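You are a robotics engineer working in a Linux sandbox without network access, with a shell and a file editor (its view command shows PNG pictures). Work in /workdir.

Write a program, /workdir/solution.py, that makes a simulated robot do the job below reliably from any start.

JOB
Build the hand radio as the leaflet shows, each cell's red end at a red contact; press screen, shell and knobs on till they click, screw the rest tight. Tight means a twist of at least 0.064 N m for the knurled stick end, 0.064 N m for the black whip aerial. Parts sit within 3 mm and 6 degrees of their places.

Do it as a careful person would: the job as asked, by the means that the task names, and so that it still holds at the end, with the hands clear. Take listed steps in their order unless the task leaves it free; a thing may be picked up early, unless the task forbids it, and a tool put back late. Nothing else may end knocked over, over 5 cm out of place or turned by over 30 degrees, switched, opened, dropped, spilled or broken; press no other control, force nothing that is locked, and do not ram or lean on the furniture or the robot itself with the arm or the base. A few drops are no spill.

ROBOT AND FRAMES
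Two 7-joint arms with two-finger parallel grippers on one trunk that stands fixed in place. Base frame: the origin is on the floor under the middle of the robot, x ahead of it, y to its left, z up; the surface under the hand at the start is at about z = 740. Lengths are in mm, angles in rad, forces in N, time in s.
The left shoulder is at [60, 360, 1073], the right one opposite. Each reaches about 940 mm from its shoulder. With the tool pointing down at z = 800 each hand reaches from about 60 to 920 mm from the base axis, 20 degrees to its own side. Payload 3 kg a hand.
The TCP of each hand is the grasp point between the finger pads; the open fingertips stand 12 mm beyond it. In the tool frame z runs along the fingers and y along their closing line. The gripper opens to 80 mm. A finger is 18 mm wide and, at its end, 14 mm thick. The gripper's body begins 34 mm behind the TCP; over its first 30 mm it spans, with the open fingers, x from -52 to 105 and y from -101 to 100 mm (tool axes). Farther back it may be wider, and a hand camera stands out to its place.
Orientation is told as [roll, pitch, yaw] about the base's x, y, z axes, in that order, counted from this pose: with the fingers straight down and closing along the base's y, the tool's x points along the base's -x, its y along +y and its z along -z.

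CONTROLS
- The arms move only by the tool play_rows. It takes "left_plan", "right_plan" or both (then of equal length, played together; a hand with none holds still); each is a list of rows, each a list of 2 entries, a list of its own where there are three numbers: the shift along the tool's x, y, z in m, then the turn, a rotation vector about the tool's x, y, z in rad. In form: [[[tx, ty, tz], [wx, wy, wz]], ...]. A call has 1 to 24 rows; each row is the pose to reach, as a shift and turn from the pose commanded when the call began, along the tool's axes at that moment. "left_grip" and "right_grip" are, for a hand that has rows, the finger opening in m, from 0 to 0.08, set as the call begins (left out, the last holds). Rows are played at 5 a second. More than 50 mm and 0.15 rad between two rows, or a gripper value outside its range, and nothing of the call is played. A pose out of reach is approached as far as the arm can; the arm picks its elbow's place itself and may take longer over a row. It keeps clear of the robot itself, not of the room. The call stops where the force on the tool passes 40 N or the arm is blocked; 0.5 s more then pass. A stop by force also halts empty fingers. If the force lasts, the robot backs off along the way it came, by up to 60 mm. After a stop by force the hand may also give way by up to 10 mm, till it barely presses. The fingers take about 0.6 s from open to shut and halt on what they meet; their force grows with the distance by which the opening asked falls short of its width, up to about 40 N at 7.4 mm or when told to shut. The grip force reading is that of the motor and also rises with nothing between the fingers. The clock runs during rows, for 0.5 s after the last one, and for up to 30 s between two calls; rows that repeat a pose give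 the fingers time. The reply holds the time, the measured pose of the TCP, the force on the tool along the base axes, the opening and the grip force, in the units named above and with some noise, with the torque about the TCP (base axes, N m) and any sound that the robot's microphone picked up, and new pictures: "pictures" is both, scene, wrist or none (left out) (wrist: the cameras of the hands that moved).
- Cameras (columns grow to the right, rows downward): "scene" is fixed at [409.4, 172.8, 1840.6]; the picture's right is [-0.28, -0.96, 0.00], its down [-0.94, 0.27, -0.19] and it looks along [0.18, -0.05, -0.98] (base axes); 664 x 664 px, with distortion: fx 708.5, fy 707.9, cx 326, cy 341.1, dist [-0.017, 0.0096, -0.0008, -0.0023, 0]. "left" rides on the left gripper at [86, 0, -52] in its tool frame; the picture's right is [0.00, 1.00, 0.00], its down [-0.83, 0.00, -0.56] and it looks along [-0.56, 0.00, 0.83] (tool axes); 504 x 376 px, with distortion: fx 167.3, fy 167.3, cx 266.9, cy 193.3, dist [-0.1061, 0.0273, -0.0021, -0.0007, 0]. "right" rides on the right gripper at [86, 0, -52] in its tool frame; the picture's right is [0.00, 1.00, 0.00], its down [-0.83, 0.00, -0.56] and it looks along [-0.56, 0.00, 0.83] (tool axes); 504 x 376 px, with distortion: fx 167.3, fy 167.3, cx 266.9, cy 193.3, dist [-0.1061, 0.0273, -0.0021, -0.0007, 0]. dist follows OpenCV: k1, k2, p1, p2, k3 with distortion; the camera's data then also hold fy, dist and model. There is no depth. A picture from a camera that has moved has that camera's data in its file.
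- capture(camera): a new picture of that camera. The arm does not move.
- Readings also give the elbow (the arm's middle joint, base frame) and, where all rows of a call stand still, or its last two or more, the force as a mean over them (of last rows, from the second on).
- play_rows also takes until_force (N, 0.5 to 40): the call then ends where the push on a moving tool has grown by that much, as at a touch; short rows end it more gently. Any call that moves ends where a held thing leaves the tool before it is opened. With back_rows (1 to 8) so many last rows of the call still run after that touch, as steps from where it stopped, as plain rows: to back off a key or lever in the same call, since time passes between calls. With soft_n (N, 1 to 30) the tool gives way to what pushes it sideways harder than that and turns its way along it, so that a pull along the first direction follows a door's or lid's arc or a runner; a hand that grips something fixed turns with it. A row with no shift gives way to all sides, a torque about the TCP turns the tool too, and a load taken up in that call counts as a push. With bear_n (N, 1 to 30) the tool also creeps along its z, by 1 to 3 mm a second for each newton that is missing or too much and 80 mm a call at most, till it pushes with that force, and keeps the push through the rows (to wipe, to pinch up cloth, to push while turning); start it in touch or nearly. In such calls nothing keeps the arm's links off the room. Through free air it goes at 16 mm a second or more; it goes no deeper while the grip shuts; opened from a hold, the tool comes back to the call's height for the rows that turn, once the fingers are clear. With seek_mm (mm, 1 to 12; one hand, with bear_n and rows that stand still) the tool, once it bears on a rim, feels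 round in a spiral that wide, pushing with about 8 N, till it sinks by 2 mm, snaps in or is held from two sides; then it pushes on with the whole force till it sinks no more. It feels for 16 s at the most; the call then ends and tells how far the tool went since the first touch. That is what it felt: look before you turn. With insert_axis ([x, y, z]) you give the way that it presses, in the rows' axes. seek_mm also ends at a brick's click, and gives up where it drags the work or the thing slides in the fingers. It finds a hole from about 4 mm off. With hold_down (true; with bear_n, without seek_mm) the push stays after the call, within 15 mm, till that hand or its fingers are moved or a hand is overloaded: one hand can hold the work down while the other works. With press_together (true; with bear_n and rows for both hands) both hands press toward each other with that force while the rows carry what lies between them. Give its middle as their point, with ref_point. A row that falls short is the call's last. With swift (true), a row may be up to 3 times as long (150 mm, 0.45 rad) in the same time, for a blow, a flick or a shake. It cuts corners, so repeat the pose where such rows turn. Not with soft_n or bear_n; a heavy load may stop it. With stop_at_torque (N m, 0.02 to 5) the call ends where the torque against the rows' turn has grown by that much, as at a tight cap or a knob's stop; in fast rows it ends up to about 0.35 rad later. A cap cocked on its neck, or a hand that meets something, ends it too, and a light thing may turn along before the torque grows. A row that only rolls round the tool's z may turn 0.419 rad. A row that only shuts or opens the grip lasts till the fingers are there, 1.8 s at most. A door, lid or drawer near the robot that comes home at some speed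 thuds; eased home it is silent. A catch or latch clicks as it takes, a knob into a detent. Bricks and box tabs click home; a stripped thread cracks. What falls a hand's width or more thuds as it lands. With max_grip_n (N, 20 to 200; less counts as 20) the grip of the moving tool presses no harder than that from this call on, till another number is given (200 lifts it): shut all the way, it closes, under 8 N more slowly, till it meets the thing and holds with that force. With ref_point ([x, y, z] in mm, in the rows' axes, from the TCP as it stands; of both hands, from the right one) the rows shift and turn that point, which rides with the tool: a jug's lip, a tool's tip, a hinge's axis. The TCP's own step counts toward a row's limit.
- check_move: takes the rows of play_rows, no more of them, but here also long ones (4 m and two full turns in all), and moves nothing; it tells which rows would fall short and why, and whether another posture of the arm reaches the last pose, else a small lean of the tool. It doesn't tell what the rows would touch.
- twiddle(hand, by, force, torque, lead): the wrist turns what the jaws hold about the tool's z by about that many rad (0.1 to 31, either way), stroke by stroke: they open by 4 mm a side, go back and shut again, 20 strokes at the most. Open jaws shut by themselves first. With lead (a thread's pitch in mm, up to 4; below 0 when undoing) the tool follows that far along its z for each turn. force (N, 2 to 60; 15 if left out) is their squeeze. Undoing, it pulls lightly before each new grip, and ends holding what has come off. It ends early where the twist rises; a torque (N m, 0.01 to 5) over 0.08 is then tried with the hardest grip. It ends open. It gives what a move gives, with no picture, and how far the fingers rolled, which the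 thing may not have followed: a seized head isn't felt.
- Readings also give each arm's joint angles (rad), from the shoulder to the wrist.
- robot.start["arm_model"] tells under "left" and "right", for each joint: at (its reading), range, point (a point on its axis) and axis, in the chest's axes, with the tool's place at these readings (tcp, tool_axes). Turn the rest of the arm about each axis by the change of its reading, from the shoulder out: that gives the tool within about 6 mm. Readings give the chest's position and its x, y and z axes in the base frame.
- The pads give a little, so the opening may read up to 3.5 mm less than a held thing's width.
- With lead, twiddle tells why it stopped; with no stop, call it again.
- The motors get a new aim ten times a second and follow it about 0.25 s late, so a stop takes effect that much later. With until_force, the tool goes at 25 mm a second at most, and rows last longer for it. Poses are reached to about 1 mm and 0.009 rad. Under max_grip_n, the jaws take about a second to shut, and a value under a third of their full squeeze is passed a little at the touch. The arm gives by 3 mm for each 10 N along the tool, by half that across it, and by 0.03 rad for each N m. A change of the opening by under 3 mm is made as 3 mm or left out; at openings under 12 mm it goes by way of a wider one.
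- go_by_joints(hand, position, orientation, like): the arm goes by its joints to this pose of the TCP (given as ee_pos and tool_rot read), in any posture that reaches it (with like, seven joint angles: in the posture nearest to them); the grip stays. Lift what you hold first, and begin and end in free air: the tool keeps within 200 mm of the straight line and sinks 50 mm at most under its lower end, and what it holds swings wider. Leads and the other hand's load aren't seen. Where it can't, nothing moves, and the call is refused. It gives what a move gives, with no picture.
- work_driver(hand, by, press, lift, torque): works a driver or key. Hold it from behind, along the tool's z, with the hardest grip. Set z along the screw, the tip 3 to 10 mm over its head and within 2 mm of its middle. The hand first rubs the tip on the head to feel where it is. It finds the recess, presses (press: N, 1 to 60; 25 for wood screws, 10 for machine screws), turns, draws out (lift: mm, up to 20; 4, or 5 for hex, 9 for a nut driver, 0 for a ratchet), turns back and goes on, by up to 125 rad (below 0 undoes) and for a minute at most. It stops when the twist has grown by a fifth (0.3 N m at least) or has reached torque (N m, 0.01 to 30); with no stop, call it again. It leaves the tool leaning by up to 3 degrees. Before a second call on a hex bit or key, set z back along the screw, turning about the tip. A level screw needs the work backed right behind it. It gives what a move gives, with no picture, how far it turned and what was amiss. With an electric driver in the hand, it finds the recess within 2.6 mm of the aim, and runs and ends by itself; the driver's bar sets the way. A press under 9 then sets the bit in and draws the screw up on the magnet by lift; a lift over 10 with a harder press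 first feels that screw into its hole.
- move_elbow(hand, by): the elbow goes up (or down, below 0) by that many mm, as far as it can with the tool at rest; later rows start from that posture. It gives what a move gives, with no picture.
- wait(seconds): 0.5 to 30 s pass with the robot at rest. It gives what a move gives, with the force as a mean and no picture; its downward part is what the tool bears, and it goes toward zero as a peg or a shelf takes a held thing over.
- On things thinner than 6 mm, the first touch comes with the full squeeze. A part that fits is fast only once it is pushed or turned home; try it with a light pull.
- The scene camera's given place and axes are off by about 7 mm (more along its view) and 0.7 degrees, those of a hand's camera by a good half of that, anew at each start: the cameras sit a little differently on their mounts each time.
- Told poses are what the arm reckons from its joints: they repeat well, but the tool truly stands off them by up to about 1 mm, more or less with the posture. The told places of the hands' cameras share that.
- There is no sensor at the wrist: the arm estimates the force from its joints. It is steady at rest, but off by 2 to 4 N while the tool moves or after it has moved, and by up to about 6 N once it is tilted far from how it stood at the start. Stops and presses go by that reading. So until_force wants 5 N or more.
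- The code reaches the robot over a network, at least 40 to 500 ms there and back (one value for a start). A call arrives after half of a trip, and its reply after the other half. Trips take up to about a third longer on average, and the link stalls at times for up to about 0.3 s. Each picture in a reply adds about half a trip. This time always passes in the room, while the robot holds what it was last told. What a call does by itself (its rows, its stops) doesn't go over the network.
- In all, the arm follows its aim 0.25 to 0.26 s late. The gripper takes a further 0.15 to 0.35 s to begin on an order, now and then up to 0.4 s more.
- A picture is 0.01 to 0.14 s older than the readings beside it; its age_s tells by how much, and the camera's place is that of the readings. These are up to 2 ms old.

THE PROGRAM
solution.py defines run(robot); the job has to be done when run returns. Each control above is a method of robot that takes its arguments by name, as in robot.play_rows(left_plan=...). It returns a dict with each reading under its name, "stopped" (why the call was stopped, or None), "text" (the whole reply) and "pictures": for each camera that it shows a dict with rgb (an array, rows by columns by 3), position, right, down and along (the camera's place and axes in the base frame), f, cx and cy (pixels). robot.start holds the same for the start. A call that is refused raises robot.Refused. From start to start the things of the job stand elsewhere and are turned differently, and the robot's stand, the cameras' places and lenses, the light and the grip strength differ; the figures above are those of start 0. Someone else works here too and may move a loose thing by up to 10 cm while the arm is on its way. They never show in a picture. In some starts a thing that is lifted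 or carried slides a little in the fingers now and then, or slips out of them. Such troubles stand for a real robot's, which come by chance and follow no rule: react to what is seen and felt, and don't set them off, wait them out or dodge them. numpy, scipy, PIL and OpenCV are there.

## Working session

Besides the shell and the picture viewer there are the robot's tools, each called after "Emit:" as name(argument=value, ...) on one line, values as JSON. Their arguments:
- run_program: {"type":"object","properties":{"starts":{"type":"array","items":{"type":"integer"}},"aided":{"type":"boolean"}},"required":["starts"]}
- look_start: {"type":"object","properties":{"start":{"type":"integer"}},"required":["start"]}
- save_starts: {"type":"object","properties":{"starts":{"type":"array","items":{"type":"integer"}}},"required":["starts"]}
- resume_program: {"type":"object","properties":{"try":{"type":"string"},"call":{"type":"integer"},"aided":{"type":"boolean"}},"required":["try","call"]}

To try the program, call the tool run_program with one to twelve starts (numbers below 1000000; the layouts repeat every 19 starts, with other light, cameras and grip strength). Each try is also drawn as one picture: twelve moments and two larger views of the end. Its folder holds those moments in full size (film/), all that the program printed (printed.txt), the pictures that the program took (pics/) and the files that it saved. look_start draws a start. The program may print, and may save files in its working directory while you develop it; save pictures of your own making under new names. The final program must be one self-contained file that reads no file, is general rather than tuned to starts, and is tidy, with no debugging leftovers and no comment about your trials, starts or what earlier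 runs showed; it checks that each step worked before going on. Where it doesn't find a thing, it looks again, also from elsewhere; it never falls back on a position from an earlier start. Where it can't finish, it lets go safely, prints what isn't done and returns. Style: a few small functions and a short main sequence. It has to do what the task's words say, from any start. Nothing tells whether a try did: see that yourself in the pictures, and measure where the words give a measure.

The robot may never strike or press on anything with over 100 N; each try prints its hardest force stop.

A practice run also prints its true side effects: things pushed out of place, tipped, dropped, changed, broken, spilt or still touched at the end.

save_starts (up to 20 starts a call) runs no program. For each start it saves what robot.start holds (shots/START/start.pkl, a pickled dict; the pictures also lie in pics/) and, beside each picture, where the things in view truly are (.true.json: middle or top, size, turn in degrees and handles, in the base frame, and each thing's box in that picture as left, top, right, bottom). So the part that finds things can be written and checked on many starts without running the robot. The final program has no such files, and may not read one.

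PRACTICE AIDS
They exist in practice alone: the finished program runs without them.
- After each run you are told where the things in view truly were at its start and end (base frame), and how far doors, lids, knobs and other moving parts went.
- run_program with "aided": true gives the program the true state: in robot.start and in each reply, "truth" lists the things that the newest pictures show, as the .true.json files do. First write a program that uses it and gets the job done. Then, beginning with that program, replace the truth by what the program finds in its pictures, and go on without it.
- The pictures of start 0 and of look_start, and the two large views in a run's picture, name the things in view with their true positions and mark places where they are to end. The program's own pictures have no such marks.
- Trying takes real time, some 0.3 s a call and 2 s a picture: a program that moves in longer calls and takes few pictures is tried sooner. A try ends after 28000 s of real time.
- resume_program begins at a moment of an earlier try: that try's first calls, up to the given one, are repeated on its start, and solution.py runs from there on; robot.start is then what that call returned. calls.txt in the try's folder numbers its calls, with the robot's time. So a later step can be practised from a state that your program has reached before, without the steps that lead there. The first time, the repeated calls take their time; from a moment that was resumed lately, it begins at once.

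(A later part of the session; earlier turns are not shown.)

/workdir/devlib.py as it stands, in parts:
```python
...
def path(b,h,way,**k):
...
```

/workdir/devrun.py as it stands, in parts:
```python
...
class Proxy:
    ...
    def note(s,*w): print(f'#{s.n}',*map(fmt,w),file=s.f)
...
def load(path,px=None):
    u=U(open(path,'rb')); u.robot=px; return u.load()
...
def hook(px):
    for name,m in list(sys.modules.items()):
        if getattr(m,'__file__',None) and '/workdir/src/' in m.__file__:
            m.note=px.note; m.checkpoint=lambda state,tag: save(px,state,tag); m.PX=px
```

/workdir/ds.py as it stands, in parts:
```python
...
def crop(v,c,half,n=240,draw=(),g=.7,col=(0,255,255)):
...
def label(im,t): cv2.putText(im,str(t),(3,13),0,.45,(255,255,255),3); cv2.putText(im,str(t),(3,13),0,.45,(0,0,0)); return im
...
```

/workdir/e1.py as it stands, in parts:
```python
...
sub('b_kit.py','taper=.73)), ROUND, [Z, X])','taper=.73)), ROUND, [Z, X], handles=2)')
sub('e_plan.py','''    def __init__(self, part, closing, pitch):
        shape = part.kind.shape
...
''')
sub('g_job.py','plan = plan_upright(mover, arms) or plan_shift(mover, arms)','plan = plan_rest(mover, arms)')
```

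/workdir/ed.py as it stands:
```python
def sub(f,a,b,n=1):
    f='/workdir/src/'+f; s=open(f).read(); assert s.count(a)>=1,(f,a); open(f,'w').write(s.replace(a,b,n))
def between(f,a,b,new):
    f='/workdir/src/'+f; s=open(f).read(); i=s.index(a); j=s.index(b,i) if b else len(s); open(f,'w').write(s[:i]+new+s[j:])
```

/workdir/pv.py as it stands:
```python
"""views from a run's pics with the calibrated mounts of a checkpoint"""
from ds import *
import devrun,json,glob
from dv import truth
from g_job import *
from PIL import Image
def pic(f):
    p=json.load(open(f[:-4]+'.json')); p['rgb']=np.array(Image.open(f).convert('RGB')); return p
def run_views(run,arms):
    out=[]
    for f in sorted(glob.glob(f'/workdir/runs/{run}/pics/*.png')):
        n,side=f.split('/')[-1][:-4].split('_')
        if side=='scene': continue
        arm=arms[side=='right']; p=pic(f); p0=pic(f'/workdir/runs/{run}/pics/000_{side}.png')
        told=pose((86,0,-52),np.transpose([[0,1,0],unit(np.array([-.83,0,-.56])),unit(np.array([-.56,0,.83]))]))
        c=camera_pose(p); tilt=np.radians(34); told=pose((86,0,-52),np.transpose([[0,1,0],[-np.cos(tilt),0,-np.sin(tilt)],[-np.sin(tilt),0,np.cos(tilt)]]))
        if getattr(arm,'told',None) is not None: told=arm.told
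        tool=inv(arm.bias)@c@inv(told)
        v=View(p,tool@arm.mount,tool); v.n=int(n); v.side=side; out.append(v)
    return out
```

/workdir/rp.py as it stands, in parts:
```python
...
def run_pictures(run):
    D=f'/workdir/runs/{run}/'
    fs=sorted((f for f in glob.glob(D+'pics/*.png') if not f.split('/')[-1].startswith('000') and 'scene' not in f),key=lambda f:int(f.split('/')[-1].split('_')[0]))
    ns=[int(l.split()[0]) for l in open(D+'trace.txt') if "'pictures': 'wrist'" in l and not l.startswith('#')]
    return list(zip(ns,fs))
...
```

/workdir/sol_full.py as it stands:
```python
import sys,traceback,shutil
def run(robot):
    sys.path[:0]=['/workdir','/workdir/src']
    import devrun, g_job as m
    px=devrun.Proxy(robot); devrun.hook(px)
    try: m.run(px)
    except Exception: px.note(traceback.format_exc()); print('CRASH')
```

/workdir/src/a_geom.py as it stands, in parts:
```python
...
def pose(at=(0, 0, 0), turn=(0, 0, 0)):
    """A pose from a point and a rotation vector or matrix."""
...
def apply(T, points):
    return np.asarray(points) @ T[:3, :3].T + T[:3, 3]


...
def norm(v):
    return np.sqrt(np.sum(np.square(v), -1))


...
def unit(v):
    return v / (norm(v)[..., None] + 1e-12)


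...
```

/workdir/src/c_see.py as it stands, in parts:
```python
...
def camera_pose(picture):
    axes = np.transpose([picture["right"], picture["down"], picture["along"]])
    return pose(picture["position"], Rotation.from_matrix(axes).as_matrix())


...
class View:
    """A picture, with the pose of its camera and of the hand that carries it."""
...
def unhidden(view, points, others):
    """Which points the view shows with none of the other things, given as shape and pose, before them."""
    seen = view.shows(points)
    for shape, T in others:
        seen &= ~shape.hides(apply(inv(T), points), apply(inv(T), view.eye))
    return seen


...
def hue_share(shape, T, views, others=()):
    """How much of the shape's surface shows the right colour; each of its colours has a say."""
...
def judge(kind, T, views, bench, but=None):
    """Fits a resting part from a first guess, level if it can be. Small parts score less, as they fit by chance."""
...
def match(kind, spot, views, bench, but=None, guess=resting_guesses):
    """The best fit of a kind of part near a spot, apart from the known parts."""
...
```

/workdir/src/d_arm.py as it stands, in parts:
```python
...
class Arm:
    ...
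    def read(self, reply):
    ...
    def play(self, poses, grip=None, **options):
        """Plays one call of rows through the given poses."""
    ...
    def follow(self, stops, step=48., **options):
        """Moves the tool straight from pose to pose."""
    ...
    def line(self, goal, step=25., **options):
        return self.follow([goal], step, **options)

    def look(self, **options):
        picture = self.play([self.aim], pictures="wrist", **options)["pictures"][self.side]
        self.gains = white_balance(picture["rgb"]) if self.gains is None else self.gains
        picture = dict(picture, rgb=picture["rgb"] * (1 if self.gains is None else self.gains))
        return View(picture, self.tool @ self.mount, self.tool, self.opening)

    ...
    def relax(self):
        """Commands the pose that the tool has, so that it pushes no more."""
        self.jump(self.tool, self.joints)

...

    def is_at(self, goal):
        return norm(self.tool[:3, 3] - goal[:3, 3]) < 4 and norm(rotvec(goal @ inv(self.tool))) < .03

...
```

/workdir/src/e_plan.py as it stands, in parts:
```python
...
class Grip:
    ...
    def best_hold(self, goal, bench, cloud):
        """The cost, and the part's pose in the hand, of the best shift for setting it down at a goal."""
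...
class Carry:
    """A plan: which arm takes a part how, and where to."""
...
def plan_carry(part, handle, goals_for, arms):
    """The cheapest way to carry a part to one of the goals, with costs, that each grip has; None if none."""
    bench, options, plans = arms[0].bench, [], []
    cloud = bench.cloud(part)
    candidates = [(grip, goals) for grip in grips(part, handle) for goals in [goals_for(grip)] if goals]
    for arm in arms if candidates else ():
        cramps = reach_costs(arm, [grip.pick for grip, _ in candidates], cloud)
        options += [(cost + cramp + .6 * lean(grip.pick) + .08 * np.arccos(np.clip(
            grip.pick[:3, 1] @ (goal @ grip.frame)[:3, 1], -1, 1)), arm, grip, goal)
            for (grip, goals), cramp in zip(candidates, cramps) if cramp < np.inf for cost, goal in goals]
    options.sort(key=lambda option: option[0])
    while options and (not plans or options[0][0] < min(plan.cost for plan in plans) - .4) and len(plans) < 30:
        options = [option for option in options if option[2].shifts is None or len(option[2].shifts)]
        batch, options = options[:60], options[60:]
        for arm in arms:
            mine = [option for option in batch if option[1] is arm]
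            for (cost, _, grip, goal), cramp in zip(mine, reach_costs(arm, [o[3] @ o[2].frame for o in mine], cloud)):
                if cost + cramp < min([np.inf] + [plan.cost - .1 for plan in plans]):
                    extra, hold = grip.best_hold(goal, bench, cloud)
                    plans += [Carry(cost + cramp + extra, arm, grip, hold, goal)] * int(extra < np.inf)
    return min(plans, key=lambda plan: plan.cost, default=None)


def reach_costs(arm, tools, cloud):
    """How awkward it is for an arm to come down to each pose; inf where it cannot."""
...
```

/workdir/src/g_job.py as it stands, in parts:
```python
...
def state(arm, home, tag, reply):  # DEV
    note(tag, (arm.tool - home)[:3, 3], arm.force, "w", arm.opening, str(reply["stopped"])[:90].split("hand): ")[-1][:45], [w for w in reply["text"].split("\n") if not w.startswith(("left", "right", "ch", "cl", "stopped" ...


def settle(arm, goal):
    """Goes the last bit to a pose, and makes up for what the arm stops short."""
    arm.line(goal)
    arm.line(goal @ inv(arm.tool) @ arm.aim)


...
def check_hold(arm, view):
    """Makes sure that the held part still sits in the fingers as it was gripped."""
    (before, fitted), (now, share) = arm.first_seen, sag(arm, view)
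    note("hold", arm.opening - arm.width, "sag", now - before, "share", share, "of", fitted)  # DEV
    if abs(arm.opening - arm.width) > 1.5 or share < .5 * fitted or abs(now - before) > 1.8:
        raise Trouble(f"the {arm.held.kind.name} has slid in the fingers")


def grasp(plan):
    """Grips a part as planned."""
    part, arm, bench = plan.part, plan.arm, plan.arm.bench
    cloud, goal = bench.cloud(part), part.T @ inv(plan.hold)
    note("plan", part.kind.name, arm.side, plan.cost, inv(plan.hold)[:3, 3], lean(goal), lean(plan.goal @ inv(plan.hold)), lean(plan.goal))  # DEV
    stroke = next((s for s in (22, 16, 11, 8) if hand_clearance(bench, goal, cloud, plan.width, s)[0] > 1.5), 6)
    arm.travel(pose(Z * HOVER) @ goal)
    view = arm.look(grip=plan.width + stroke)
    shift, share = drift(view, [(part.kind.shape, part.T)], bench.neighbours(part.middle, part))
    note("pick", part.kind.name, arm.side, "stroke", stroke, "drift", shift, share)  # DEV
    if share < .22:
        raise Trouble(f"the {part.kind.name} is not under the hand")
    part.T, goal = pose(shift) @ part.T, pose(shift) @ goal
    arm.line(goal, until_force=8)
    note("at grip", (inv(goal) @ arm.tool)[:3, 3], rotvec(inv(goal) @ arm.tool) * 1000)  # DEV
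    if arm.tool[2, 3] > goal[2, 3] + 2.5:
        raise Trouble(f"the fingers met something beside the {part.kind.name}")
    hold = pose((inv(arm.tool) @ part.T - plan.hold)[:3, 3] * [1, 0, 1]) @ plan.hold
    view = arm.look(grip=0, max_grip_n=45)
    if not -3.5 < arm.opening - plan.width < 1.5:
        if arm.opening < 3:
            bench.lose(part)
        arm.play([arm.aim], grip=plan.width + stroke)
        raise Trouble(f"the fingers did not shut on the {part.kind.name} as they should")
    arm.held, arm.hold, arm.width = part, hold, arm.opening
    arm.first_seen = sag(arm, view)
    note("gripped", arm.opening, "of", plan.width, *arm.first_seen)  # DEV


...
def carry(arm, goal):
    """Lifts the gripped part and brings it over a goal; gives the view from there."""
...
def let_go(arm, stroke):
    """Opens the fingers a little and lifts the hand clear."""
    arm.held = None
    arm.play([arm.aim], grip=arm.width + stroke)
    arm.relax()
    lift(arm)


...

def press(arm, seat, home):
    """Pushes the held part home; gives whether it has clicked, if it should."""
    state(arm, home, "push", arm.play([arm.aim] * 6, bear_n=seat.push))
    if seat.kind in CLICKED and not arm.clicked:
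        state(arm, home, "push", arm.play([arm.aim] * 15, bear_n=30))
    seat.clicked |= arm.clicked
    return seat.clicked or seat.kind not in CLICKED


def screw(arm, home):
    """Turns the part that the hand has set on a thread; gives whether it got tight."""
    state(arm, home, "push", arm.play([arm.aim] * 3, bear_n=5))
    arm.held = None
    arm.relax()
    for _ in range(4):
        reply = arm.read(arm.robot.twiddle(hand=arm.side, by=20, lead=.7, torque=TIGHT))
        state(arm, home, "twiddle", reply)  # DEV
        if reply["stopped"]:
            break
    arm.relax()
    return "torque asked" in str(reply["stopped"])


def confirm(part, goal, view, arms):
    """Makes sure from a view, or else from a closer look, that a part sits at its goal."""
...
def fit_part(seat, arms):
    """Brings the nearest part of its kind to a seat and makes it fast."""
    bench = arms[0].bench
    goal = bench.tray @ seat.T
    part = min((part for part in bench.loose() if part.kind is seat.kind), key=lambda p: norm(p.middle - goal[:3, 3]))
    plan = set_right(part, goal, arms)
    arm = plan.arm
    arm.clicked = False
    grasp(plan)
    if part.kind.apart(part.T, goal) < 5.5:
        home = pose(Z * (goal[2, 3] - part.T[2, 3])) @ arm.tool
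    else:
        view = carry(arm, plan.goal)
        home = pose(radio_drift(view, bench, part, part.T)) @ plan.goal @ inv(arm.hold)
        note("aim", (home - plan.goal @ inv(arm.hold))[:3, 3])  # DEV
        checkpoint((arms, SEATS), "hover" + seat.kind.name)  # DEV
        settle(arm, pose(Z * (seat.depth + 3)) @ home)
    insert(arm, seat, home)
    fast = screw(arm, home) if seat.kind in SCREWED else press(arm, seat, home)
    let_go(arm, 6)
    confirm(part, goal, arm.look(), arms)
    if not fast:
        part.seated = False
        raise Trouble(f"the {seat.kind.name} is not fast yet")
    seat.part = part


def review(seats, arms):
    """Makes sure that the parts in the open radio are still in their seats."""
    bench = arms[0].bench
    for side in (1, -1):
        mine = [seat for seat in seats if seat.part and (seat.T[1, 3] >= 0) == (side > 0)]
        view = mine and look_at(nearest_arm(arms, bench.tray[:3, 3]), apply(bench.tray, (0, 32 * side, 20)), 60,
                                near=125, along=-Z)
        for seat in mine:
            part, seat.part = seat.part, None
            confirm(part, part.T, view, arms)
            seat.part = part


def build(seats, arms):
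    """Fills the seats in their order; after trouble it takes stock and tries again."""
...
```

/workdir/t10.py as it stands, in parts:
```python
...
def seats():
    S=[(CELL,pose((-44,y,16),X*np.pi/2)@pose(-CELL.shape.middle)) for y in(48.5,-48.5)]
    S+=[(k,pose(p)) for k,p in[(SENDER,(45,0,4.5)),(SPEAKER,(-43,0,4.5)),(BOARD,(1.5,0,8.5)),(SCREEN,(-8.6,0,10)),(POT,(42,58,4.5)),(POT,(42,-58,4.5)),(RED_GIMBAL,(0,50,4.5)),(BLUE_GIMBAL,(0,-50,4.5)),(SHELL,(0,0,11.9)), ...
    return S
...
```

```bash
cd /workdir; python - <<'E'
from ed import *
sub('e_plan.py','''                if cost + cramp < min([np.inf] + [plan.cost - .1 for plan in plans]):
                    extra, hold = grip.best_hold(goal, bench, cloud)
                    plans += [Carry(cost + cramp + extra, arm, grip, hold, goal)] * int(extra < np.inf)
''','''                best = min((plan.cost for plan in plans), default=np.inf)
                extra, hold = grip.best_hold(goal, bench, cloud) if cost + cramp < best - .1 else (np.inf, None)
                if cost + cramp + extra < best:
                    extra += max(reach_costs(arm, [part.T @ inv(hold), goal @ inv(hold)], cloud))
                plans += [Carry(cost + cramp + extra, arm, grip, hold, goal)] * int(extra < np.inf)
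''')
sub('g_job.py','abs(now - before) > 1.8:','now - max(before, -.4) > 1.6:')
sub('g_job.py','''    arm.line(goal, until_force=8)
    note("at grip"''','''    arm.line(goal, until_force=8)
    if not arm.is_at(goal, 1.5):
        arm.line(goal, step=2, until_force=6)
    note("at grip"''')
sub('d_arm.py','''    def is_at(self, goal):
        return norm(self.tool[:3, 3] - goal[:3, 3]) < 4 and''','''    def is_at(self, goal, within=4.):
        return norm(self.tool[:3, 3] - goal[:3, 3]) < within and''')
sub('g_job.py','settle(arm, pose(Z * (seat.depth + 3)) @ home)','settle(arm, pose(Z * max(seat.depth + 3, 20)) @ home)')
sub('g_job.py','''        for seat in mine:
            part, seat.part = seat.part, None
            confirm(part, part.T, view, arms)
            seat.part = part
''','''        for seat in mine:
            part, loose = seat.part, [(part.kind.shape, part.T) for part in bench.loose()]
            if unhidden(view, apply(part.T, part.kind.shape.dots), loose).mean() > .6:
                seat.part = None
                confirm(part, part.T, view, arms)
                seat.part = part
''')
sub('g_job.py','"""Makes sure that the parts in the open radio are still in their seats."""','"""Makes sure that the parts in the open radio, as far as nothing lies on them, are still in their seats."""')
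E
cat quick.py sol_drop.py; grep -h "at grip" runs/016_*/trace.txt | sed -E 's/.*at grip \[ *([^]]*)\].*/\1/' | awk '{d=sqrt($1*$1+$2*$2+$3*$3); if(d>1.5)n++; if(d>1)m++; t++}END{print t,m,n}'; grep -h "seek " runs/016_*/trace.txt | grep "^#" | cut -c1-60 | wc -l
```

```text
import os
import g_job as m
from g_job import *
from ds import NAMES
from dv import truth
START=int(os.getcwd().split('start')[1].split('_')[0])
def quick_bearings(px):
    arms=set_up(px); bench=arms[0].bench
    for t in truth(START):
        K=NAMES.get(t['name'])
        if K is None: continue
        R=turned(Z*np.radians(t['yaw']+90*(K is not CELL)))@(turned(Y*np.pi/2) if K is CELL or t['tilt']>50 else np.eye(4))
        bench.parts.append(Part(K,pose(t['centre'])@R@pose(-K.shape.middle),0))
    V=[]
    for arm in arms: a,b=tray_views(arm,130),scan(arm,[(-200,100),(-80,190)]); tune(arm,a,b); V+=a+b
    bench.leaflet=find_leaflet(V,bench); bench.scene=aligned(scene_view(arms),bench)
    return arms
import sys,traceback
def run(robot):
    sys.path[:0]=['/workdir','/workdir/src']
    import devrun, g_job as m, quick, numpy as np
    px=devrun.Proxy(robot); devrun.hook(px)
    todo={0:[0,3],2:[6,7],4:[2,8],3:[1,5],7:[4,9],8:[6,10,11],11:[8,10,13],13:[2,10,15]}[quick.START%19]
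    rng=np.random.default_rng(quick.START); dropped=set(); real=m.carry; m.TRIES=4
    def carry(arm,goal):
        part=arm.held; b=arm.bench; loc=m.apply(m.inv(b.tray),goal[:3,3])
        skip=len(todo)==3 and part.kind not in (m.KNOB,m.STICK,m.AERIAL)
        if abs(loc[0])<70 and abs(loc[1])<95 and part not in dropped and not skip and len(dropped)<2 and (id(cur()) not in dropped):
            dropped.add(id(cur())); m.lift(arm)
            arm.travel(m.pose((*rng.uniform(-28,28,2),60))@goal@m.inv(arm.hold)); arm.held=None; arm.play([arm.aim],grip=arm.width+20); b.parts.remove(part)
            px.note('DROPPED',part.kind.name,part.middle)
            raise m.Trouble('dropped')
        return real(arm,goal)
    m.carry=carry
    try:
        arms=quick.quick_bearings(px); seats=m.radio_seats(); m.SEATS=seats=[seats[i] for i in todo]
        cur=lambda: next(s for s in seats if not s.part)
        m.build(seats,arms)
    except Exception: px.note(traceback.format_exc())
260 86 64
32
```

```bash
cd /workdir; python - <<'E'
from ed import *
sub('g_job.py','''    if not arm.is_at(goal, 1.5):
        arm.line(goal, step=2, until_force=6)
''','''    if not arm.is_at(goal, 2):
        arm.line(goal @ inv(arm.tool) @ arm.aim, step=2, until_force=6)
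''')
E
cat > solution.py <<'E'
import sys,traceback,glob
def run(robot):
    sys.path[:0]=['/workdir','/workdir/src']
    import devrun, g_job as m, numpy as np
    px=devrun.Proxy(robot); devrun.hook(px)
    try:
        arms,seats=devrun.load(glob.glob('/workdir/runs/016_start152/ck_474_*')[0],px)['state']
        arm=arms[1]; arm.read(robot.start); arm.aim=arm.tool; home=m.pose((0,0,-2.14))@arm.tool
        m.state(arm,home,'push',arm.play([arm.aim]*6,bear_n=30))
        for w in (2,3):
            if not arm.clicked:
                m.state(arm,home,'seek',arm.play([arm.aim],bear_n=30,seek_mm=w)); arm.relax()
        for n,r in ((10,2),(20,3)):
            if not arm.clicked:
                rows=[arm.aim@m.pose((r*np.cos(a),r*np.sin(a),0)) for a in np.arange(16)*np.pi/4]+[arm.aim]*2
                m.state(arm,home,'wiggle',arm.play(rows,bear_n=n)); m.state(arm,home,'push',arm.play([arm.aim]*8,bear_n=30))
        m.let_go(arm,6); arm.look()
    except Exception: px.note(traceback.format_exc()); print('CRASH')
    print(open('trace.txt').read()[:3000])
E
```

```text
(no output)
```

Emit:
resume_program(try="016_start152", call=477, aided=true)

```text
start 152: the program ran to its end; ended at 1168 s after 11 calls; force stops 0; side effects: none; picture: runs/017_start152/film.png
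truly, at the start (base frame, mm): round cell middle [535.0, 378.0, 749.0], turned 106.0 degrees; red stick gimbal middle [719.0, 432.0, 773.0], turned 113.0 degrees; trim pot middle [539.0, 156.0, 761.0], turned -134.0 degrees; round cell middle [639.0, 355.0, 758.0], turned -90.0 degrees; blue stick gimbal middle [898.0, 415.0, 764.0], turned -51.0 degrees; trim pot middle [614.0, 430.0, 770.0], turned 25.0 degrees; small speaker middle [778.0, 181.0, 758.0], turned -10.0 degrees; main circuit board middle [681.0, 215.0, 761.0], turned -90.0 degrees; sender module middle [867.0, 321.0, 749.0], turned -44.0 degrees; radio screen middle [790.0, 290.0, 761.0], turned -90.0 degrees; upper radio shell middle [705.0, -195.0, 769.0], turned -90.0 degrees; orange trim knob middle [602.0, 90.0, 756.0], turned -24.0 degrees; orange trim knob middle [446.0, -63.0, 747.0], turned 19.0 degrees; knurled stick end middle [534.0, 29.0, 746.0], turned -105.0 degrees; knurled stick end middle [544.0, -131.0, 746.0], turned 162.0 degrees; black whip aerial middle [805.0, -110.0, 790.0], turned -90.0 degrees
truly, at the end (base frame, mm): round cell middle [657.0, 1.0, 766.0], turned -90.0 degrees; red stick gimbal middle [700.0, 100.0, 778.0], turned 91.0 degrees; trim pot middle [742.0, 108.0, 775.0], turned -90.0 degrees; round cell middle [656.0, 98.0, 766.0], turned -90.0 degrees; blue stick gimbal middle [701.0, 0.0, 778.0], turned -89.0 degrees; trim pot middle [744.0, -7.0, 775.0], turned 91.0 degrees; small speaker middle [658.0, 49.0, 763.0], turned -6.0 degrees; main circuit board middle [702.0, 50.0, 763.0], turned -89.0 degrees; sender module middle [746.0, 51.0, 774.0], turned 91.0 degrees; radio screen middle [692.0, 50.0, 772.0], turned -90.0 degrees; upper radio shell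 middle [701.0, 50.0, 781.0], turned -89.0 degrees; orange trim knob middle [602.0, 90.0, 756.0], turned -24.0 degrees; orange trim knob middle [446.0, -63.0, 747.0], turned 19.0 degrees; knurled stick end middle [534.0, 29.0, 746.0], turned -105.0 degrees; knurled stick end middle [544.0, -131.0, 746.0], turned 162.0 degrees; black whip aerial middle [805.0, -110.0, 790.0], turned -90.0 degrees
  1 t1121 play_ r 6x[0. 0. 0.] {'bear_n': 30} -> [715.2  50.2 799.3] F[-9.8 -9.3 30.1] w11.5  []
#1 push [1.   0.3  1.04] [-9.8 -9.3 30.1] w 11.5 None []
  2 t1137 play_ r 1x[0. 0. 0.] {'bear_n': 30, 'seek_mm': 2} -> [714.4  51.  799.4] F[ -6.1 -11.2   8.1] w11.5  ['the right tool went since the first touch: [-0.8, 1.0, 0.1]']
#2 seek [0.2  1.1  1.14] [ -6.1 -11.2   8.1] w 11.5 None ['the right tool went since the first touch: [-0.8, 1.0, 0.1]']
  3 t1138 go_by r   -> [714.3  50.9 799.7] F[-0.7 -2.1 -0.4] w11.5  []
  4 t1155 play_ r 1x[0. 0. 0.] {'bear_n': 30, 'seek_mm': 3} -> [712.6  50.3 798.7] F[ 6.4 -4.9  6.8] w11.5  ['the right tool went since the first touch: [-1.7, -0.8, -0.8]']
#4 seek [-1.6   0.4   0.44] [ 6.4 -4.9  6.8] w 11.5 None ['the right tool went since the first touch: [-1.7, -0.8, -0.8]']
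  5 t1156 go_by r   -> [712.6  50.3 798.8] F[ 2.  -0.7 -0.1] w11.5  []
  6 t1160 play_ r 18x[0. 0. 0.] {'bear_n': 10} -> [713.2  50.6 799. ] F[ 0.2 -3.1  8.3] w11.5  []
#6 wiggle [-1.    0.7   0.74] [ 0.2 -3.1  8.3] w 11.5 None []
  7 t1163 play_ r 8x[0. 0. 0.] {'bear_n': 30} -> [713.5  50.3 797.6] F[-11.9  -9.6  28.2] w11.5  ['heard: snap']
#7 HEARD snap
#7 push [-0.7   0.4  -0.66] [-11.9  -9.6  28.2] w 11.5 None ['heard: snap']
  8 t1165 play_ r 1x[0. 0. 0.] {'right_grip': 0.0175} -> [713.9  50.5 797.5] F[-0.8 -1.1  1.1] w17.5  []
  9 t1166 go_by r   -> [713.9  50.4 797.6] F[-0.9 -1.1  1. ] w17.5  []
  10 t1167 play_ r 2x[  1.71  -0.22 -44.97]  -> [713.8  49.7 842.8] F[-0.1 -1.1 -1.3] w17.5  []
  11 t1168 play_ r 1x[0. 0. 0.] {'pictures': 'wrist'} -> [713.7  49.9 842.6] F[ 0. -1. -1.] w17.5  []
```

```bash
cd /workdir; python - <<'E'
s=open('solution.py').read()
s=s.replace("for w in (2,3):","for w in ():").replace("((10,2),(20,3))","((8,2),(8,3),(8,4))")
open('solution.py','w').write(s)
E
```

```text
(no output)
```

Emit:
resume_program(try="016_start152", call=477, aided=true)

```text
start 152: the program ran to its end; ended at 1145 s after 11 calls; force stops 0; side effects: none; picture: runs/018_start152/film.png
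truly, at the start (base frame, mm): round cell middle [535.0, 378.0, 749.0], turned 106.0 degrees; red stick gimbal middle [719.0, 432.0, 773.0], turned 113.0 degrees; trim pot middle [539.0, 156.0, 761.0], turned -134.0 degrees; round cell middle [639.0, 355.0, 758.0], turned -90.0 degrees; blue stick gimbal middle [898.0, 415.0, 764.0], turned -51.0 degrees; trim pot middle [614.0, 430.0, 770.0], turned 25.0 degrees; small speaker middle [778.0, 181.0, 758.0], turned -10.0 degrees; main circuit board middle [681.0, 215.0, 761.0], turned -90.0 degrees; sender module middle [867.0, 321.0, 749.0], turned -44.0 degrees; radio screen middle [790.0, 290.0, 761.0], turned -90.0 degrees; upper radio shell middle [705.0, -195.0, 769.0], turned -90.0 degrees; orange trim knob middle [602.0, 90.0, 756.0], turned -24.0 degrees; orange trim knob middle [446.0, -63.0, 747.0], turned 19.0 degrees; knurled stick end middle [534.0, 29.0, 746.0], turned -105.0 degrees; knurled stick end middle [544.0, -131.0, 746.0], turned 162.0 degrees; black whip aerial middle [805.0, -110.0, 790.0], turned -90.0 degrees
truly, at the end (base frame, mm): round cell middle [657.0, 2.0, 766.0], turned -90.0 degrees; red stick gimbal middle [701.0, 101.0, 778.0], turned 90.0 degrees; trim pot middle [743.0, 109.0, 775.0], turned -90.0 degrees; round cell middle [656.0, 99.0, 766.0], turned -90.0 degrees; blue stick gimbal middle [701.0, 1.0, 778.0], turned -90.0 degrees; trim pot middle [743.0, -8.0, 775.0], turned 90.0 degrees; sender module middle [746.0, 51.0, 774.0], turned 90.0 degrees; radio screen middle [692.0, 51.0, 772.0], turned -91.0 degrees; upper radio shell middle [701.0, 51.0, 783.0], turned -90.0 degrees; orange trim knob middle [602.0, 90.0, 756.0], turned -24.0 degrees; orange trim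 knob middle [446.0, -63.0, 747.0], turned 19.0 degrees; knurled stick end middle [534.0, 29.0, 746.0], turned -105.0 degrees; knurled stick end middle [544.0, -131.0, 746.0], turned 162.0 degrees; black whip aerial middle [805.0, -110.0, 790.0], turned -90.0 degrees; lower radio shell middle [701.0, 51.0, 759.0], turned -90.0 degrees; blue kit board middle [700.0, 50.0, 749.0], turned -90.0 degrees
  1 t1121 play_ r 6x[0. 0. 0.] {'bear_n': 30} -> [715.2  50.2 799.4] F[-9.5 -9.4 29.7] w11.5  []
#1 push [1.   0.3  1.14] [-9.5 -9.4 29.7] w 11.5 None []
  2 t1125 play_ r 18x[0. 0. 0.] {'bear_n': 8} -> [715.   50.4 799.9] F[-1.3 -3.1  6.6] w11.5  []
#2 wiggle [0.8  0.5  1.64] [-1.3 -3.1  6.6] w 11.5 None []
  3 t1127 play_ r 8x[0. 0. 0.] {'bear_n': 30} -> [715.4  50.5 799.1] F[-6.3 -6.  28.9] w11.5  []
#3 push [1.2  0.6  0.84] [-6.3 -6.  28.9] w 11.5 None []
  4 t1131 play_ r 18x[0. 0. 0.] {'bear_n': 8} -> [714.7  50.4 799.8] F[ 1.  -0.9  4.7] w11.5  []
#4 wiggle [0.5  0.5  1.54] [ 1.  -0.9  4.7] w 11.5 None []
  5 t1133 play_ r 8x[0. 0. 0.] {'bear_n': 30} -> [715.3  50.6 799. ] F[-7.9 -7.2 28.7] w11.5  []
#5 push [1.1  0.7  0.74] [-7.9 -7.2 28.7] w 11.5 None []
  6 t1138 play_ r 18x[0. 0. 0.] {'bear_n': 8} -> [714.9  50.8 799.7] F[-0.4 -1.9  4.6] w11.5  []
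#6 wiggle [0.7  0.9  1.44] [-0.4 -1.9  4.6] w 11.5 None []
  7 t1140 play_ r 8x[0. 0. 0.] {'bear_n': 30} -> [715.3  50.7 798.8] F[-8.2 -7.6 28.1] w11.5  []
#7 push [1.1  0.8  0.54] [-8.2 -7.6 28.1] w 11.5 None []
  8 t1142 play_ r 1x[0. 0. 0.] {'right_grip': 0.0175} -> [715.5  51.  799.5] F[-1.3 -1.7 -1. ] w17.5  []
  9 t1143 go_by r   -> [715.5  51.  799.5] F[-1.2 -1.7 -1. ] w17.5  []
  10 t1144 play_ r 2x[  0.45   0.   -45.  ]  -> [715.8  49.9 844.2] F[ 0.   0.3 -2.2] w17.5  []
  11 t1145 play_ r 1x[0. 0. 0.] {'pictures': 'wrist'} -> [715.6  50.2 844.3] F[-0.3  0.5 -1.7] w17.5  []
```

```bash
cd /workdir; cat > solution.py <<'E'
import sys,traceback,glob
def run(robot):
    sys.path[:0]=['/workdir','/workdir/src']
    import devrun, g_job as m, numpy as np
    px=devrun.Proxy(robot); devrun.hook(px)
    try:
        arms,seats=devrun.load(glob.glob('/workdir/runs/016_start152/ck_474_*')[0],px)['state']
        arm=arms[1]; arm.read(robot.start); arm.aim=arm.tool; home=m.pose((0,0,-2.14))@arm.tool
        m.state(arm,home,'push',arm.play([arm.aim]*6,bear_n=30))
        for a in (0,2,6,1,7,3,5,4):
            arm.relax()
            T=m.pose((1.8*np.cos(a*np.pi/4),1.8*np.sin(a*np.pi/4),0))@home
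            m.state(arm,home,'up',arm.follow([m.pose((0,0,4.5))@home,m.pose((0,0,4.5))@T]))
            m.state(arm,home,f'dab {a}',arm.play([arm.aim]*6,bear_n=8))
        m.state(arm,home,'push',arm.play([arm.aim]*8,bear_n=30))
        m.let_go(arm,6)
    except Exception: px.note(traceback.format_exc()); print('CRASH')
    print(''.join(l for l in open('trace.txt') if l[0]=='#')[:3000])
E
```

```text
(no output)
```

Emit:
resume_program(try="016_start152", call=477, aided=true)

```text
start 152: the program ran to its end; ended at 1156 s after 29 calls; force stops 0; side effects: none; picture: runs/019_start152/film.png
truly, at the start (base frame, mm): round cell middle [535.0, 378.0, 749.0], turned 106.0 degrees; red stick gimbal middle [719.0, 432.0, 773.0], turned 113.0 degrees; trim pot middle [539.0, 156.0, 761.0], turned -134.0 degrees; round cell middle [639.0, 355.0, 758.0], turned -90.0 degrees; blue stick gimbal middle [898.0, 415.0, 764.0], turned -51.0 degrees; trim pot middle [614.0, 430.0, 770.0], turned 25.0 degrees; small speaker middle [778.0, 181.0, 758.0], turned -10.0 degrees; main circuit board middle [681.0, 215.0, 761.0], turned -90.0 degrees; sender module middle [867.0, 321.0, 749.0], turned -44.0 degrees; radio screen middle [790.0, 290.0, 761.0], turned -90.0 degrees; upper radio shell middle [705.0, -195.0, 769.0], turned -90.0 degrees; orange trim knob middle [602.0, 90.0, 756.0], turned -24.0 degrees; orange trim knob middle [446.0, -63.0, 747.0], turned 19.0 degrees; knurled stick end middle [534.0, 29.0, 746.0], turned -105.0 degrees; knurled stick end middle [544.0, -131.0, 746.0], turned 162.0 degrees; black whip aerial middle [805.0, -110.0, 790.0], turned -90.0 degrees
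truly, at the end (base frame, mm): round cell middle [657.0, 1.0, 766.0], turned -90.0 degrees; red stick gimbal middle [700.0, 100.0, 778.0], turned 90.0 degrees; trim pot middle [742.0, 108.0, 775.0], turned -90.0 degrees; round cell middle [655.0, 98.0, 766.0], turned -90.0 degrees; blue stick gimbal middle [700.0, 0.0, 778.0], turned -89.0 degrees; trim pot middle [742.0, -8.0, 775.0], turned 90.0 degrees; sender module middle [745.0, 50.0, 774.0], turned 90.0 degrees; radio screen middle [691.0, 50.0, 772.0], turned -91.0 degrees; upper radio shell middle [700.0, 50.0, 781.0], turned -90.0 degrees; orange trim knob middle [602.0, 90.0, 756.0], turned -24.0 degrees; orange trim knob middle [446.0, -63.0, 747.0], turned 19.0 degrees; knurled stick end middle [534.0, 29.0, 746.0], turned -105.0 degrees; knurled stick end middle [544.0, -131.0, 746.0], turned 162.0 degrees; black whip aerial middle [805.0, -110.0, 790.0], turned -90.0 degrees; lower radio shell middle [700.0, 50.0, 759.0], turned -90.0 degrees; blue kit board middle [700.0, 50.0, 749.0], turned -90.0 degrees
#1 push [1.   0.3  1.14] [-9.7 -9.5 30. ] w 11.5 None []
#3 up [ 1.8  -0.3   4.44] [-0.6 -0.6 -1.2] w 11.5 None []
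#4 dab 0 [0.9  0.4  1.54] [-3.5 -1.4  6.3] w 11.5 None []
#6 up [0.2  1.6  4.74] [ 0.8 -1.2 -1.2] w 11.5 None []
#7 dab 2 [0.7  1.   1.64] [-1.1 -5.2  7.1] w 11.5 None []
#9 up [-0.2  -1.    4.44] [ 0.5  1.8 -1.6] w 11.5 None []
#10 dab 6 [ 0.7  -0.7   1.34] [-0.3  0.6  7.3] w 11.5 None []
#12 up [1.4  1.2  4.34] [ 0.  -0.7 -1.8] w 11.5 None []
#13 dab 1 [1.2  0.6  1.44] [-4.1 -3.8  7. ] w 11.5 None []
#15 up [ 1.3  -0.8   4.64] [-0.1  1.2 -2.5] w 11.5 None []
#16 dab 7 [ 1.3  -0.1   1.34] [-3.8 -1.3  8. ] w 11.5 None []
#18 up [-1.    1.1   5.34] [ 1.5 -1.  -1.4] w 11.5 None []
#19 dab 3 [0.2  0.7  0.74] [-1.  -3.9  7. ] w 11.5 None []
#21 up [-1.1  -1.3   5.24] [ 1.8  1.5 -0.7] w 11.5 None []
#22 dab 5 [ 0.   -0.2   1.44] [0.4 0.6 6.5] w 11.5 None []
#24 up [-1.3  -0.7   5.24] [ 0.9 -1.   0.2] w 11.5 None []
#25 dab 4 [-1.2   0.2   0.84] [ 0.8 -2.6  6.2] w 11.5 None []
#26 HEARD snap
#26 push [-0.8   0.1  -0.36] [-10.4  -9.7  30. ] w 11.5 None ['heard: snap']
```

```bash
cd /workdir; cp sol_full.py solution.py; python - <<'E'
from ed import *
between('g_job.py','def press(','def screw(','''def press(arm, seat, home):
    """Pushes the held part home; gives whether it is fast. Till it clicks, if it should, it is set on a little aside."""
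    state(arm, home, "push", arm.play([arm.aim] * 6, bear_n=seat.push))
    for x, y in sorted(itertools.product((-1, 1, 0), repeat=2), key=norm):
        seat.clicked |= arm.clicked
        if seat.clicked or seat.kind not in CLICKED:
            return True
        arm.relax()
        arm.follow([pose(4.5 * Z) @ home, pose(4.5 * Z + 1.8 * unit(x * X + y * Y)) @ home])
        state(arm, home, "dab", arm.play([arm.aim] * 15, bear_n=30))
    seat.clicked |= arm.clicked
    return seat.clicked


''')
sub('g_job.py','''        view = carry(arm, plan.goal)
        home = pose(radio''','''        seat.clicked, view = False, carry(arm, plan.goal)
        home = pose(radio''')
E
cat > t43.py <<'E'
import re,glob,collections,numpy as np,sys
R=collections.defaultdict(list); S=collections.defaultdict(list); P=collections.defaultdict(list)
for f in sorted(glob.glob(f'runs/{sys.argv[1]}_*/trace.txt')):
    for l in open(f):
        m=re.match(r'#(\d+) locate (.*?) ([\d.e-]+) \[.*\] (\S+) (\S+)',l)
        if m and float(m[4])<10: R[m[2]+('/up' if float(m[5])<.5 else '/lying')].append(float(m[3]))
        m=re.match(r'#(\d+) seated (.*?) \[.*\] (\S+) (\S+)',l)
        if m: S[m[2]].append((float(m[3]),float(m[4])))
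        m=re.match(r'#(\d+) pick (.*?) (left|right).*\] (\S+)',l)
        if m and float(m[4])>.12: P[m[2]].append(float(m[4]))
for k in sorted(R): print('locate',k,len(R[k]),np.sort(R[k])[:5],np.median(R[k]).round(2))
for k in S: a=np.array(S[k]); print('seated',k,len(a),np.sort(a[:,0])[-3:],np.sort(a[:,1])[:3])
for k in P: print('pick',k,np.sort(P[k])[:4])
E
python t43.py 016; grep -h "twiddle \[" runs/016_*/trace.txt | sed -E 's/.*w [0-9.]+ //' | sed -E 's/[0-9.]+/N/g' | sort | uniq -c | cut -c1-260
```

```text
locate aerial/up 19 [0.426 0.481 0.49  0.497 0.505] 0.55
locate blue gimbal/lying 3 [0.224 0.274 0.369] 0.27
locate blue gimbal/up 22 [0.303 0.339 0.349 0.351 0.357] 0.43
locate board/up 12 [0.463 0.497 0.51  0.545 0.549] 0.56
locate cell/lying 30 [0.    0.211 0.289 0.298 0.337] 0.45
locate knob/lying 1 [0.34] 0.34
locate knob/up 24 [0.378 0.389 0.39  0.421 0.485] 0.56
locate pot/lying 6 [0.548 0.562 0.608 0.617 0.626] 0.61
locate pot/up 29 [0.442 0.448 0.48  0.487 0.51 ] 0.59
locate red gimbal/up 21 [0.315 0.316 0.33  0.337 0.352] 0.47
locate screen/lying 5 [0.376 0.47  0.556 0.582 0.667] 0.56
locate screen/up 16 [0.42  0.449 0.485 0.512 0.532] 0.57
locate sender/lying 3 [0.414 0.448 0.456] 0.45
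locate sender/up 17 [0.335 0.361 0.367 0.412 0.446] 0.49
locate speaker/up 12 [0.393 0.413 0.425 0.435 0.441] 0.48
locate stick end/lying 29 [0.251 0.291 0.298 0.301 0.335] 0.39
locate stick end/up 26 [0.197 0.204 0.206 0.211 0.217] 0.25
locate upper shell/up 14 [0.607 0.681 0.684 0.691 0.691] 0.74
seated cell 81 [2.21 2.33 2.43] [0.    0.408 0.42 ]
seated sender 38 [1.12 1.16 1.18] [0.558 0.564 0.568]
seated speaker 38 [1.06 1.08 1.13] [0.425 0.453 0.463]
seated board 38 [1.23 1.24 1.37] [0.434 0.456 0.468]
seated screen 37 [1.69 1.71 1.76] [0.501 0.526 0.535]
seated pot 67 [1.34 1.36 1.44] [0.507 0.553 0.604]
seated red gimbal 28 [2.3  2.41 2.65] [0.476 0.506 0.508]
seated blue gimbal 25 [2.52 2.56 2.66] [0.493 0.527 0.538]
seated upper shell 12 [1.38 1.59 1.94] [0.735 0.78  0.783]
seated knob 22 [1.48 1.5  1.76] [0.595 0.657 0.66 ]
seated stick end 22 [0.818 0.913 1.19 ] [0.517 0.557 0.577]
seated aerial 11 [2.81 2.84 2.98] [0.62  0.624 0.649]
pick cell [0.274 0.386 0.392 0.401]
pick screen [0.252 0.548 0.555 0.585]
pick blue gimbal [0.43  0.433 0.456 0.485]
pick sender [0.473 0.498 0.508 0.515]
pick speaker [0.504 0.514 0.536 0.54 ]
pick board [0.626 0.641 0.68  0.686]
pick pot [0.479 0.58  0.583 0.61 ]
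pick red gimbal [0.511 0.523 0.525 0.533]
pick upper shell [0.6   0.617 0.672 0.725]
pick knob [0.639 0.649 0.681 0.687]
pick stick end [0.382 0.424 0.434 0.459]
pick aerial [0.62  0.636 0.646 0.648]
     51 None ['fingers rolled: N', 'strokes: N']
     33 the twist at the wrist rose to the torque ask ['fingers rolled: N', 'strokes: N']
```

```bash
cd /workdir; cat > ck.py <<'E'
"""views of a run by call number, calibrated from its checkpoints"""
from rp import *
class Run:
    def __init__(s,run):
        s.run=run; s.P=dict(run_pictures(run)); s.told={}
        s.cks=sorted((int(f.split('/')[-1].split('_')[1]),f) for f in glob.glob(f'/workdir/runs/{run}/ck_*.pkl'))
        for n,f in s.cks:
            if ('hover' in f or 'done' in f) and n in s.P:
                side='right' if 'right' in s.P[n].split('/')[-1] else 'left'
                if side not in s.told:
                    a=devrun.load(f)['state'][0][side=='right']
                    s.told[side]=inv(a.bias@a.tool)@camera_pose(pic(s.P[n]))
        s.arms=s.state(10**9)[0]
    def state(s,n): return devrun.load([f for k,f in s.cks if k<=n][-1])['state']
    def view(s,n,opening=80):
        side='right' if 'right' in s.P[n].split('/')[-1] else 'left'; a=s.arms[side=='right']; p=pic(s.P[n]); p['raw']=p['rgb']; p['rgb']=p['rgb']*a.gains
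        tool=inv(a.bias)@camera_pose(p)@inv(s.told[side]); v=View(p,tool@a.mount,tool,opening); v.n=n; return v
    def before(s,n,k): return [s.view(m,20) for m in sorted(m for m in s.P if m<=n)[-k:]]
def show(v,c,half,draw=(),n=200):
    p=v.picture; v.picture=dict(p,rgb=p['rgb'].clip(0,255).astype(np.uint8)); im=crop(v,c,half,n,draw,g=1); v.picture=p; return im
E
cat > t44.py <<'E'
from ck import *
import pickle
cases=[]
for f in sorted(glob.glob('runs/016_*/trace.txt')):
    R=None
    for l in open(f):
        m=re.match(r'#(\d+) locate stick end ([\d.e-]+) \[(.*)\] (\S+) (\S+)',l)
        if m and float(m[5])<.5 and float(m[2])>.1:
            R=R or Run(f.split('/')[1]); n=int(m[1]); b=R.state(n)[0][0].bench
            mid=np.array(m[3].split(),float); b.parts=[p for p in b.parts if p.kind is not STICK]
            cases.append((float(m[2]),R.run,n,mid,R.before(n,2),b))
cases.sort(key=lambda c:c[0])
ims=[]
for sc,run,n,mid,V,b in cases:
    T=pose(mid-STICK.shape.middle); p=judge(STICK,T,V,b); p2=judge(STICK,T@pose(2*STICK.shape.middle*Z,X*np.pi),V,b)
    _,share=fit(STICK.shape,p.T,V,ON_LEVEL)
    print(run,n,sc,'redo %.2f flip %.2f edge %.2f hue %.2f'%(p.score,p2.score,share,hue_share(STICK.shape,p.T,V)))
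    if len(ims)<24: ims+=[label(show(V[0],mid,17),run[9:]),show(V[0],mid,17,[(STICK.shape,p.T)]),show(V[1],mid,17)]
cv2.imwrite('v/a.png',np.vstack([np.hstack(ims[i:i+6]) for i in range(0,24,6)]))
E
OMP_NUM_THREADS=1 python t44.py
```

```text
016_start159 642 0.197 redo 0.19 flip 0.16 edge 0.37 hue 0.45
016_start156 564 0.204 redo 0.20 flip 0.16 edge 0.47 hue 0.34
016_start163 554 0.206 redo 0.19 flip 0.16 edge 0.43 hue 0.39
016_start154 651 0.211 redo 0.22 flip 0.18 edge 0.49 hue 0.37
016_start159 606 0.217 redo 0.19 flip 0.15 edge 0.40 hue 0.32
016_start161 494 0.226 redo 0.19 flip 0.15 edge 0.40 hue 0.35
016_start157 665 0.23 redo 0.21 flip 0.18 edge 0.50 hue 0.37
016_start153 642 0.234 redo 0.25 flip 0.20 edge 0.63 hue 0.31
016_start154 647 0.245 redo 0.23 flip 0.17 edge 0.48 hue 0.42
016_start162 671 0.245 redo 0.22 flip 0.17 edge 0.51 hue 0.33
016_start163 480 0.245 redo 0.18 flip 0.14 edge 0.38 hue 0.37
016_start164 777 0.245 redo 0.23 flip 0.20 edge 0.51 hue 0.35
016_start157 591 0.246 redo 0.22 flip 0.18 edge 0.50 hue 0.37
016_start156 519 0.25 redo 0.28 flip 0.25 edge 0.58 hue 0.43
016_start158 570 0.259 redo 0.23 flip 0.18 edge 0.55 hue 0.33
016_start164 724 0.268 redo 0.24 flip 0.20 edge 0.50 hue 0.44
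016_start157 587 0.279 redo 0.28 flip 0.21 edge 0.50 hue 0.53
016_start159 518 0.279 redo 0.27 flip 0.22 edge 0.49 hue 0.44
016_start162 622 0.28 redo 0.29 flip 0.25 edge 0.57 hue 0.45
016_start158 493 0.281 redo 0.27 flip 0.20 edge 0.52 hue 0.50
016_start154 588 0.282 redo 0.26 flip 0.22 edge 0.52 hue 0.49
016_start153 574 0.284 redo 0.28 flip 0.22 edge 0.54 hue 0.43
016_start155 565 0.284 redo 0.27 flip 0.23 edge 0.53 hue 0.44
016_start155 611 0.285 redo 0.29 flip 0.20 edge 0.58 hue 0.47
016_start161 447 0.309 redo 0.22 flip 0.18 edge 0.44 hue 0.45
016_start157 563 0.317 redo 0.18 flip 0.13 edge 0.33 hue 0.42
```

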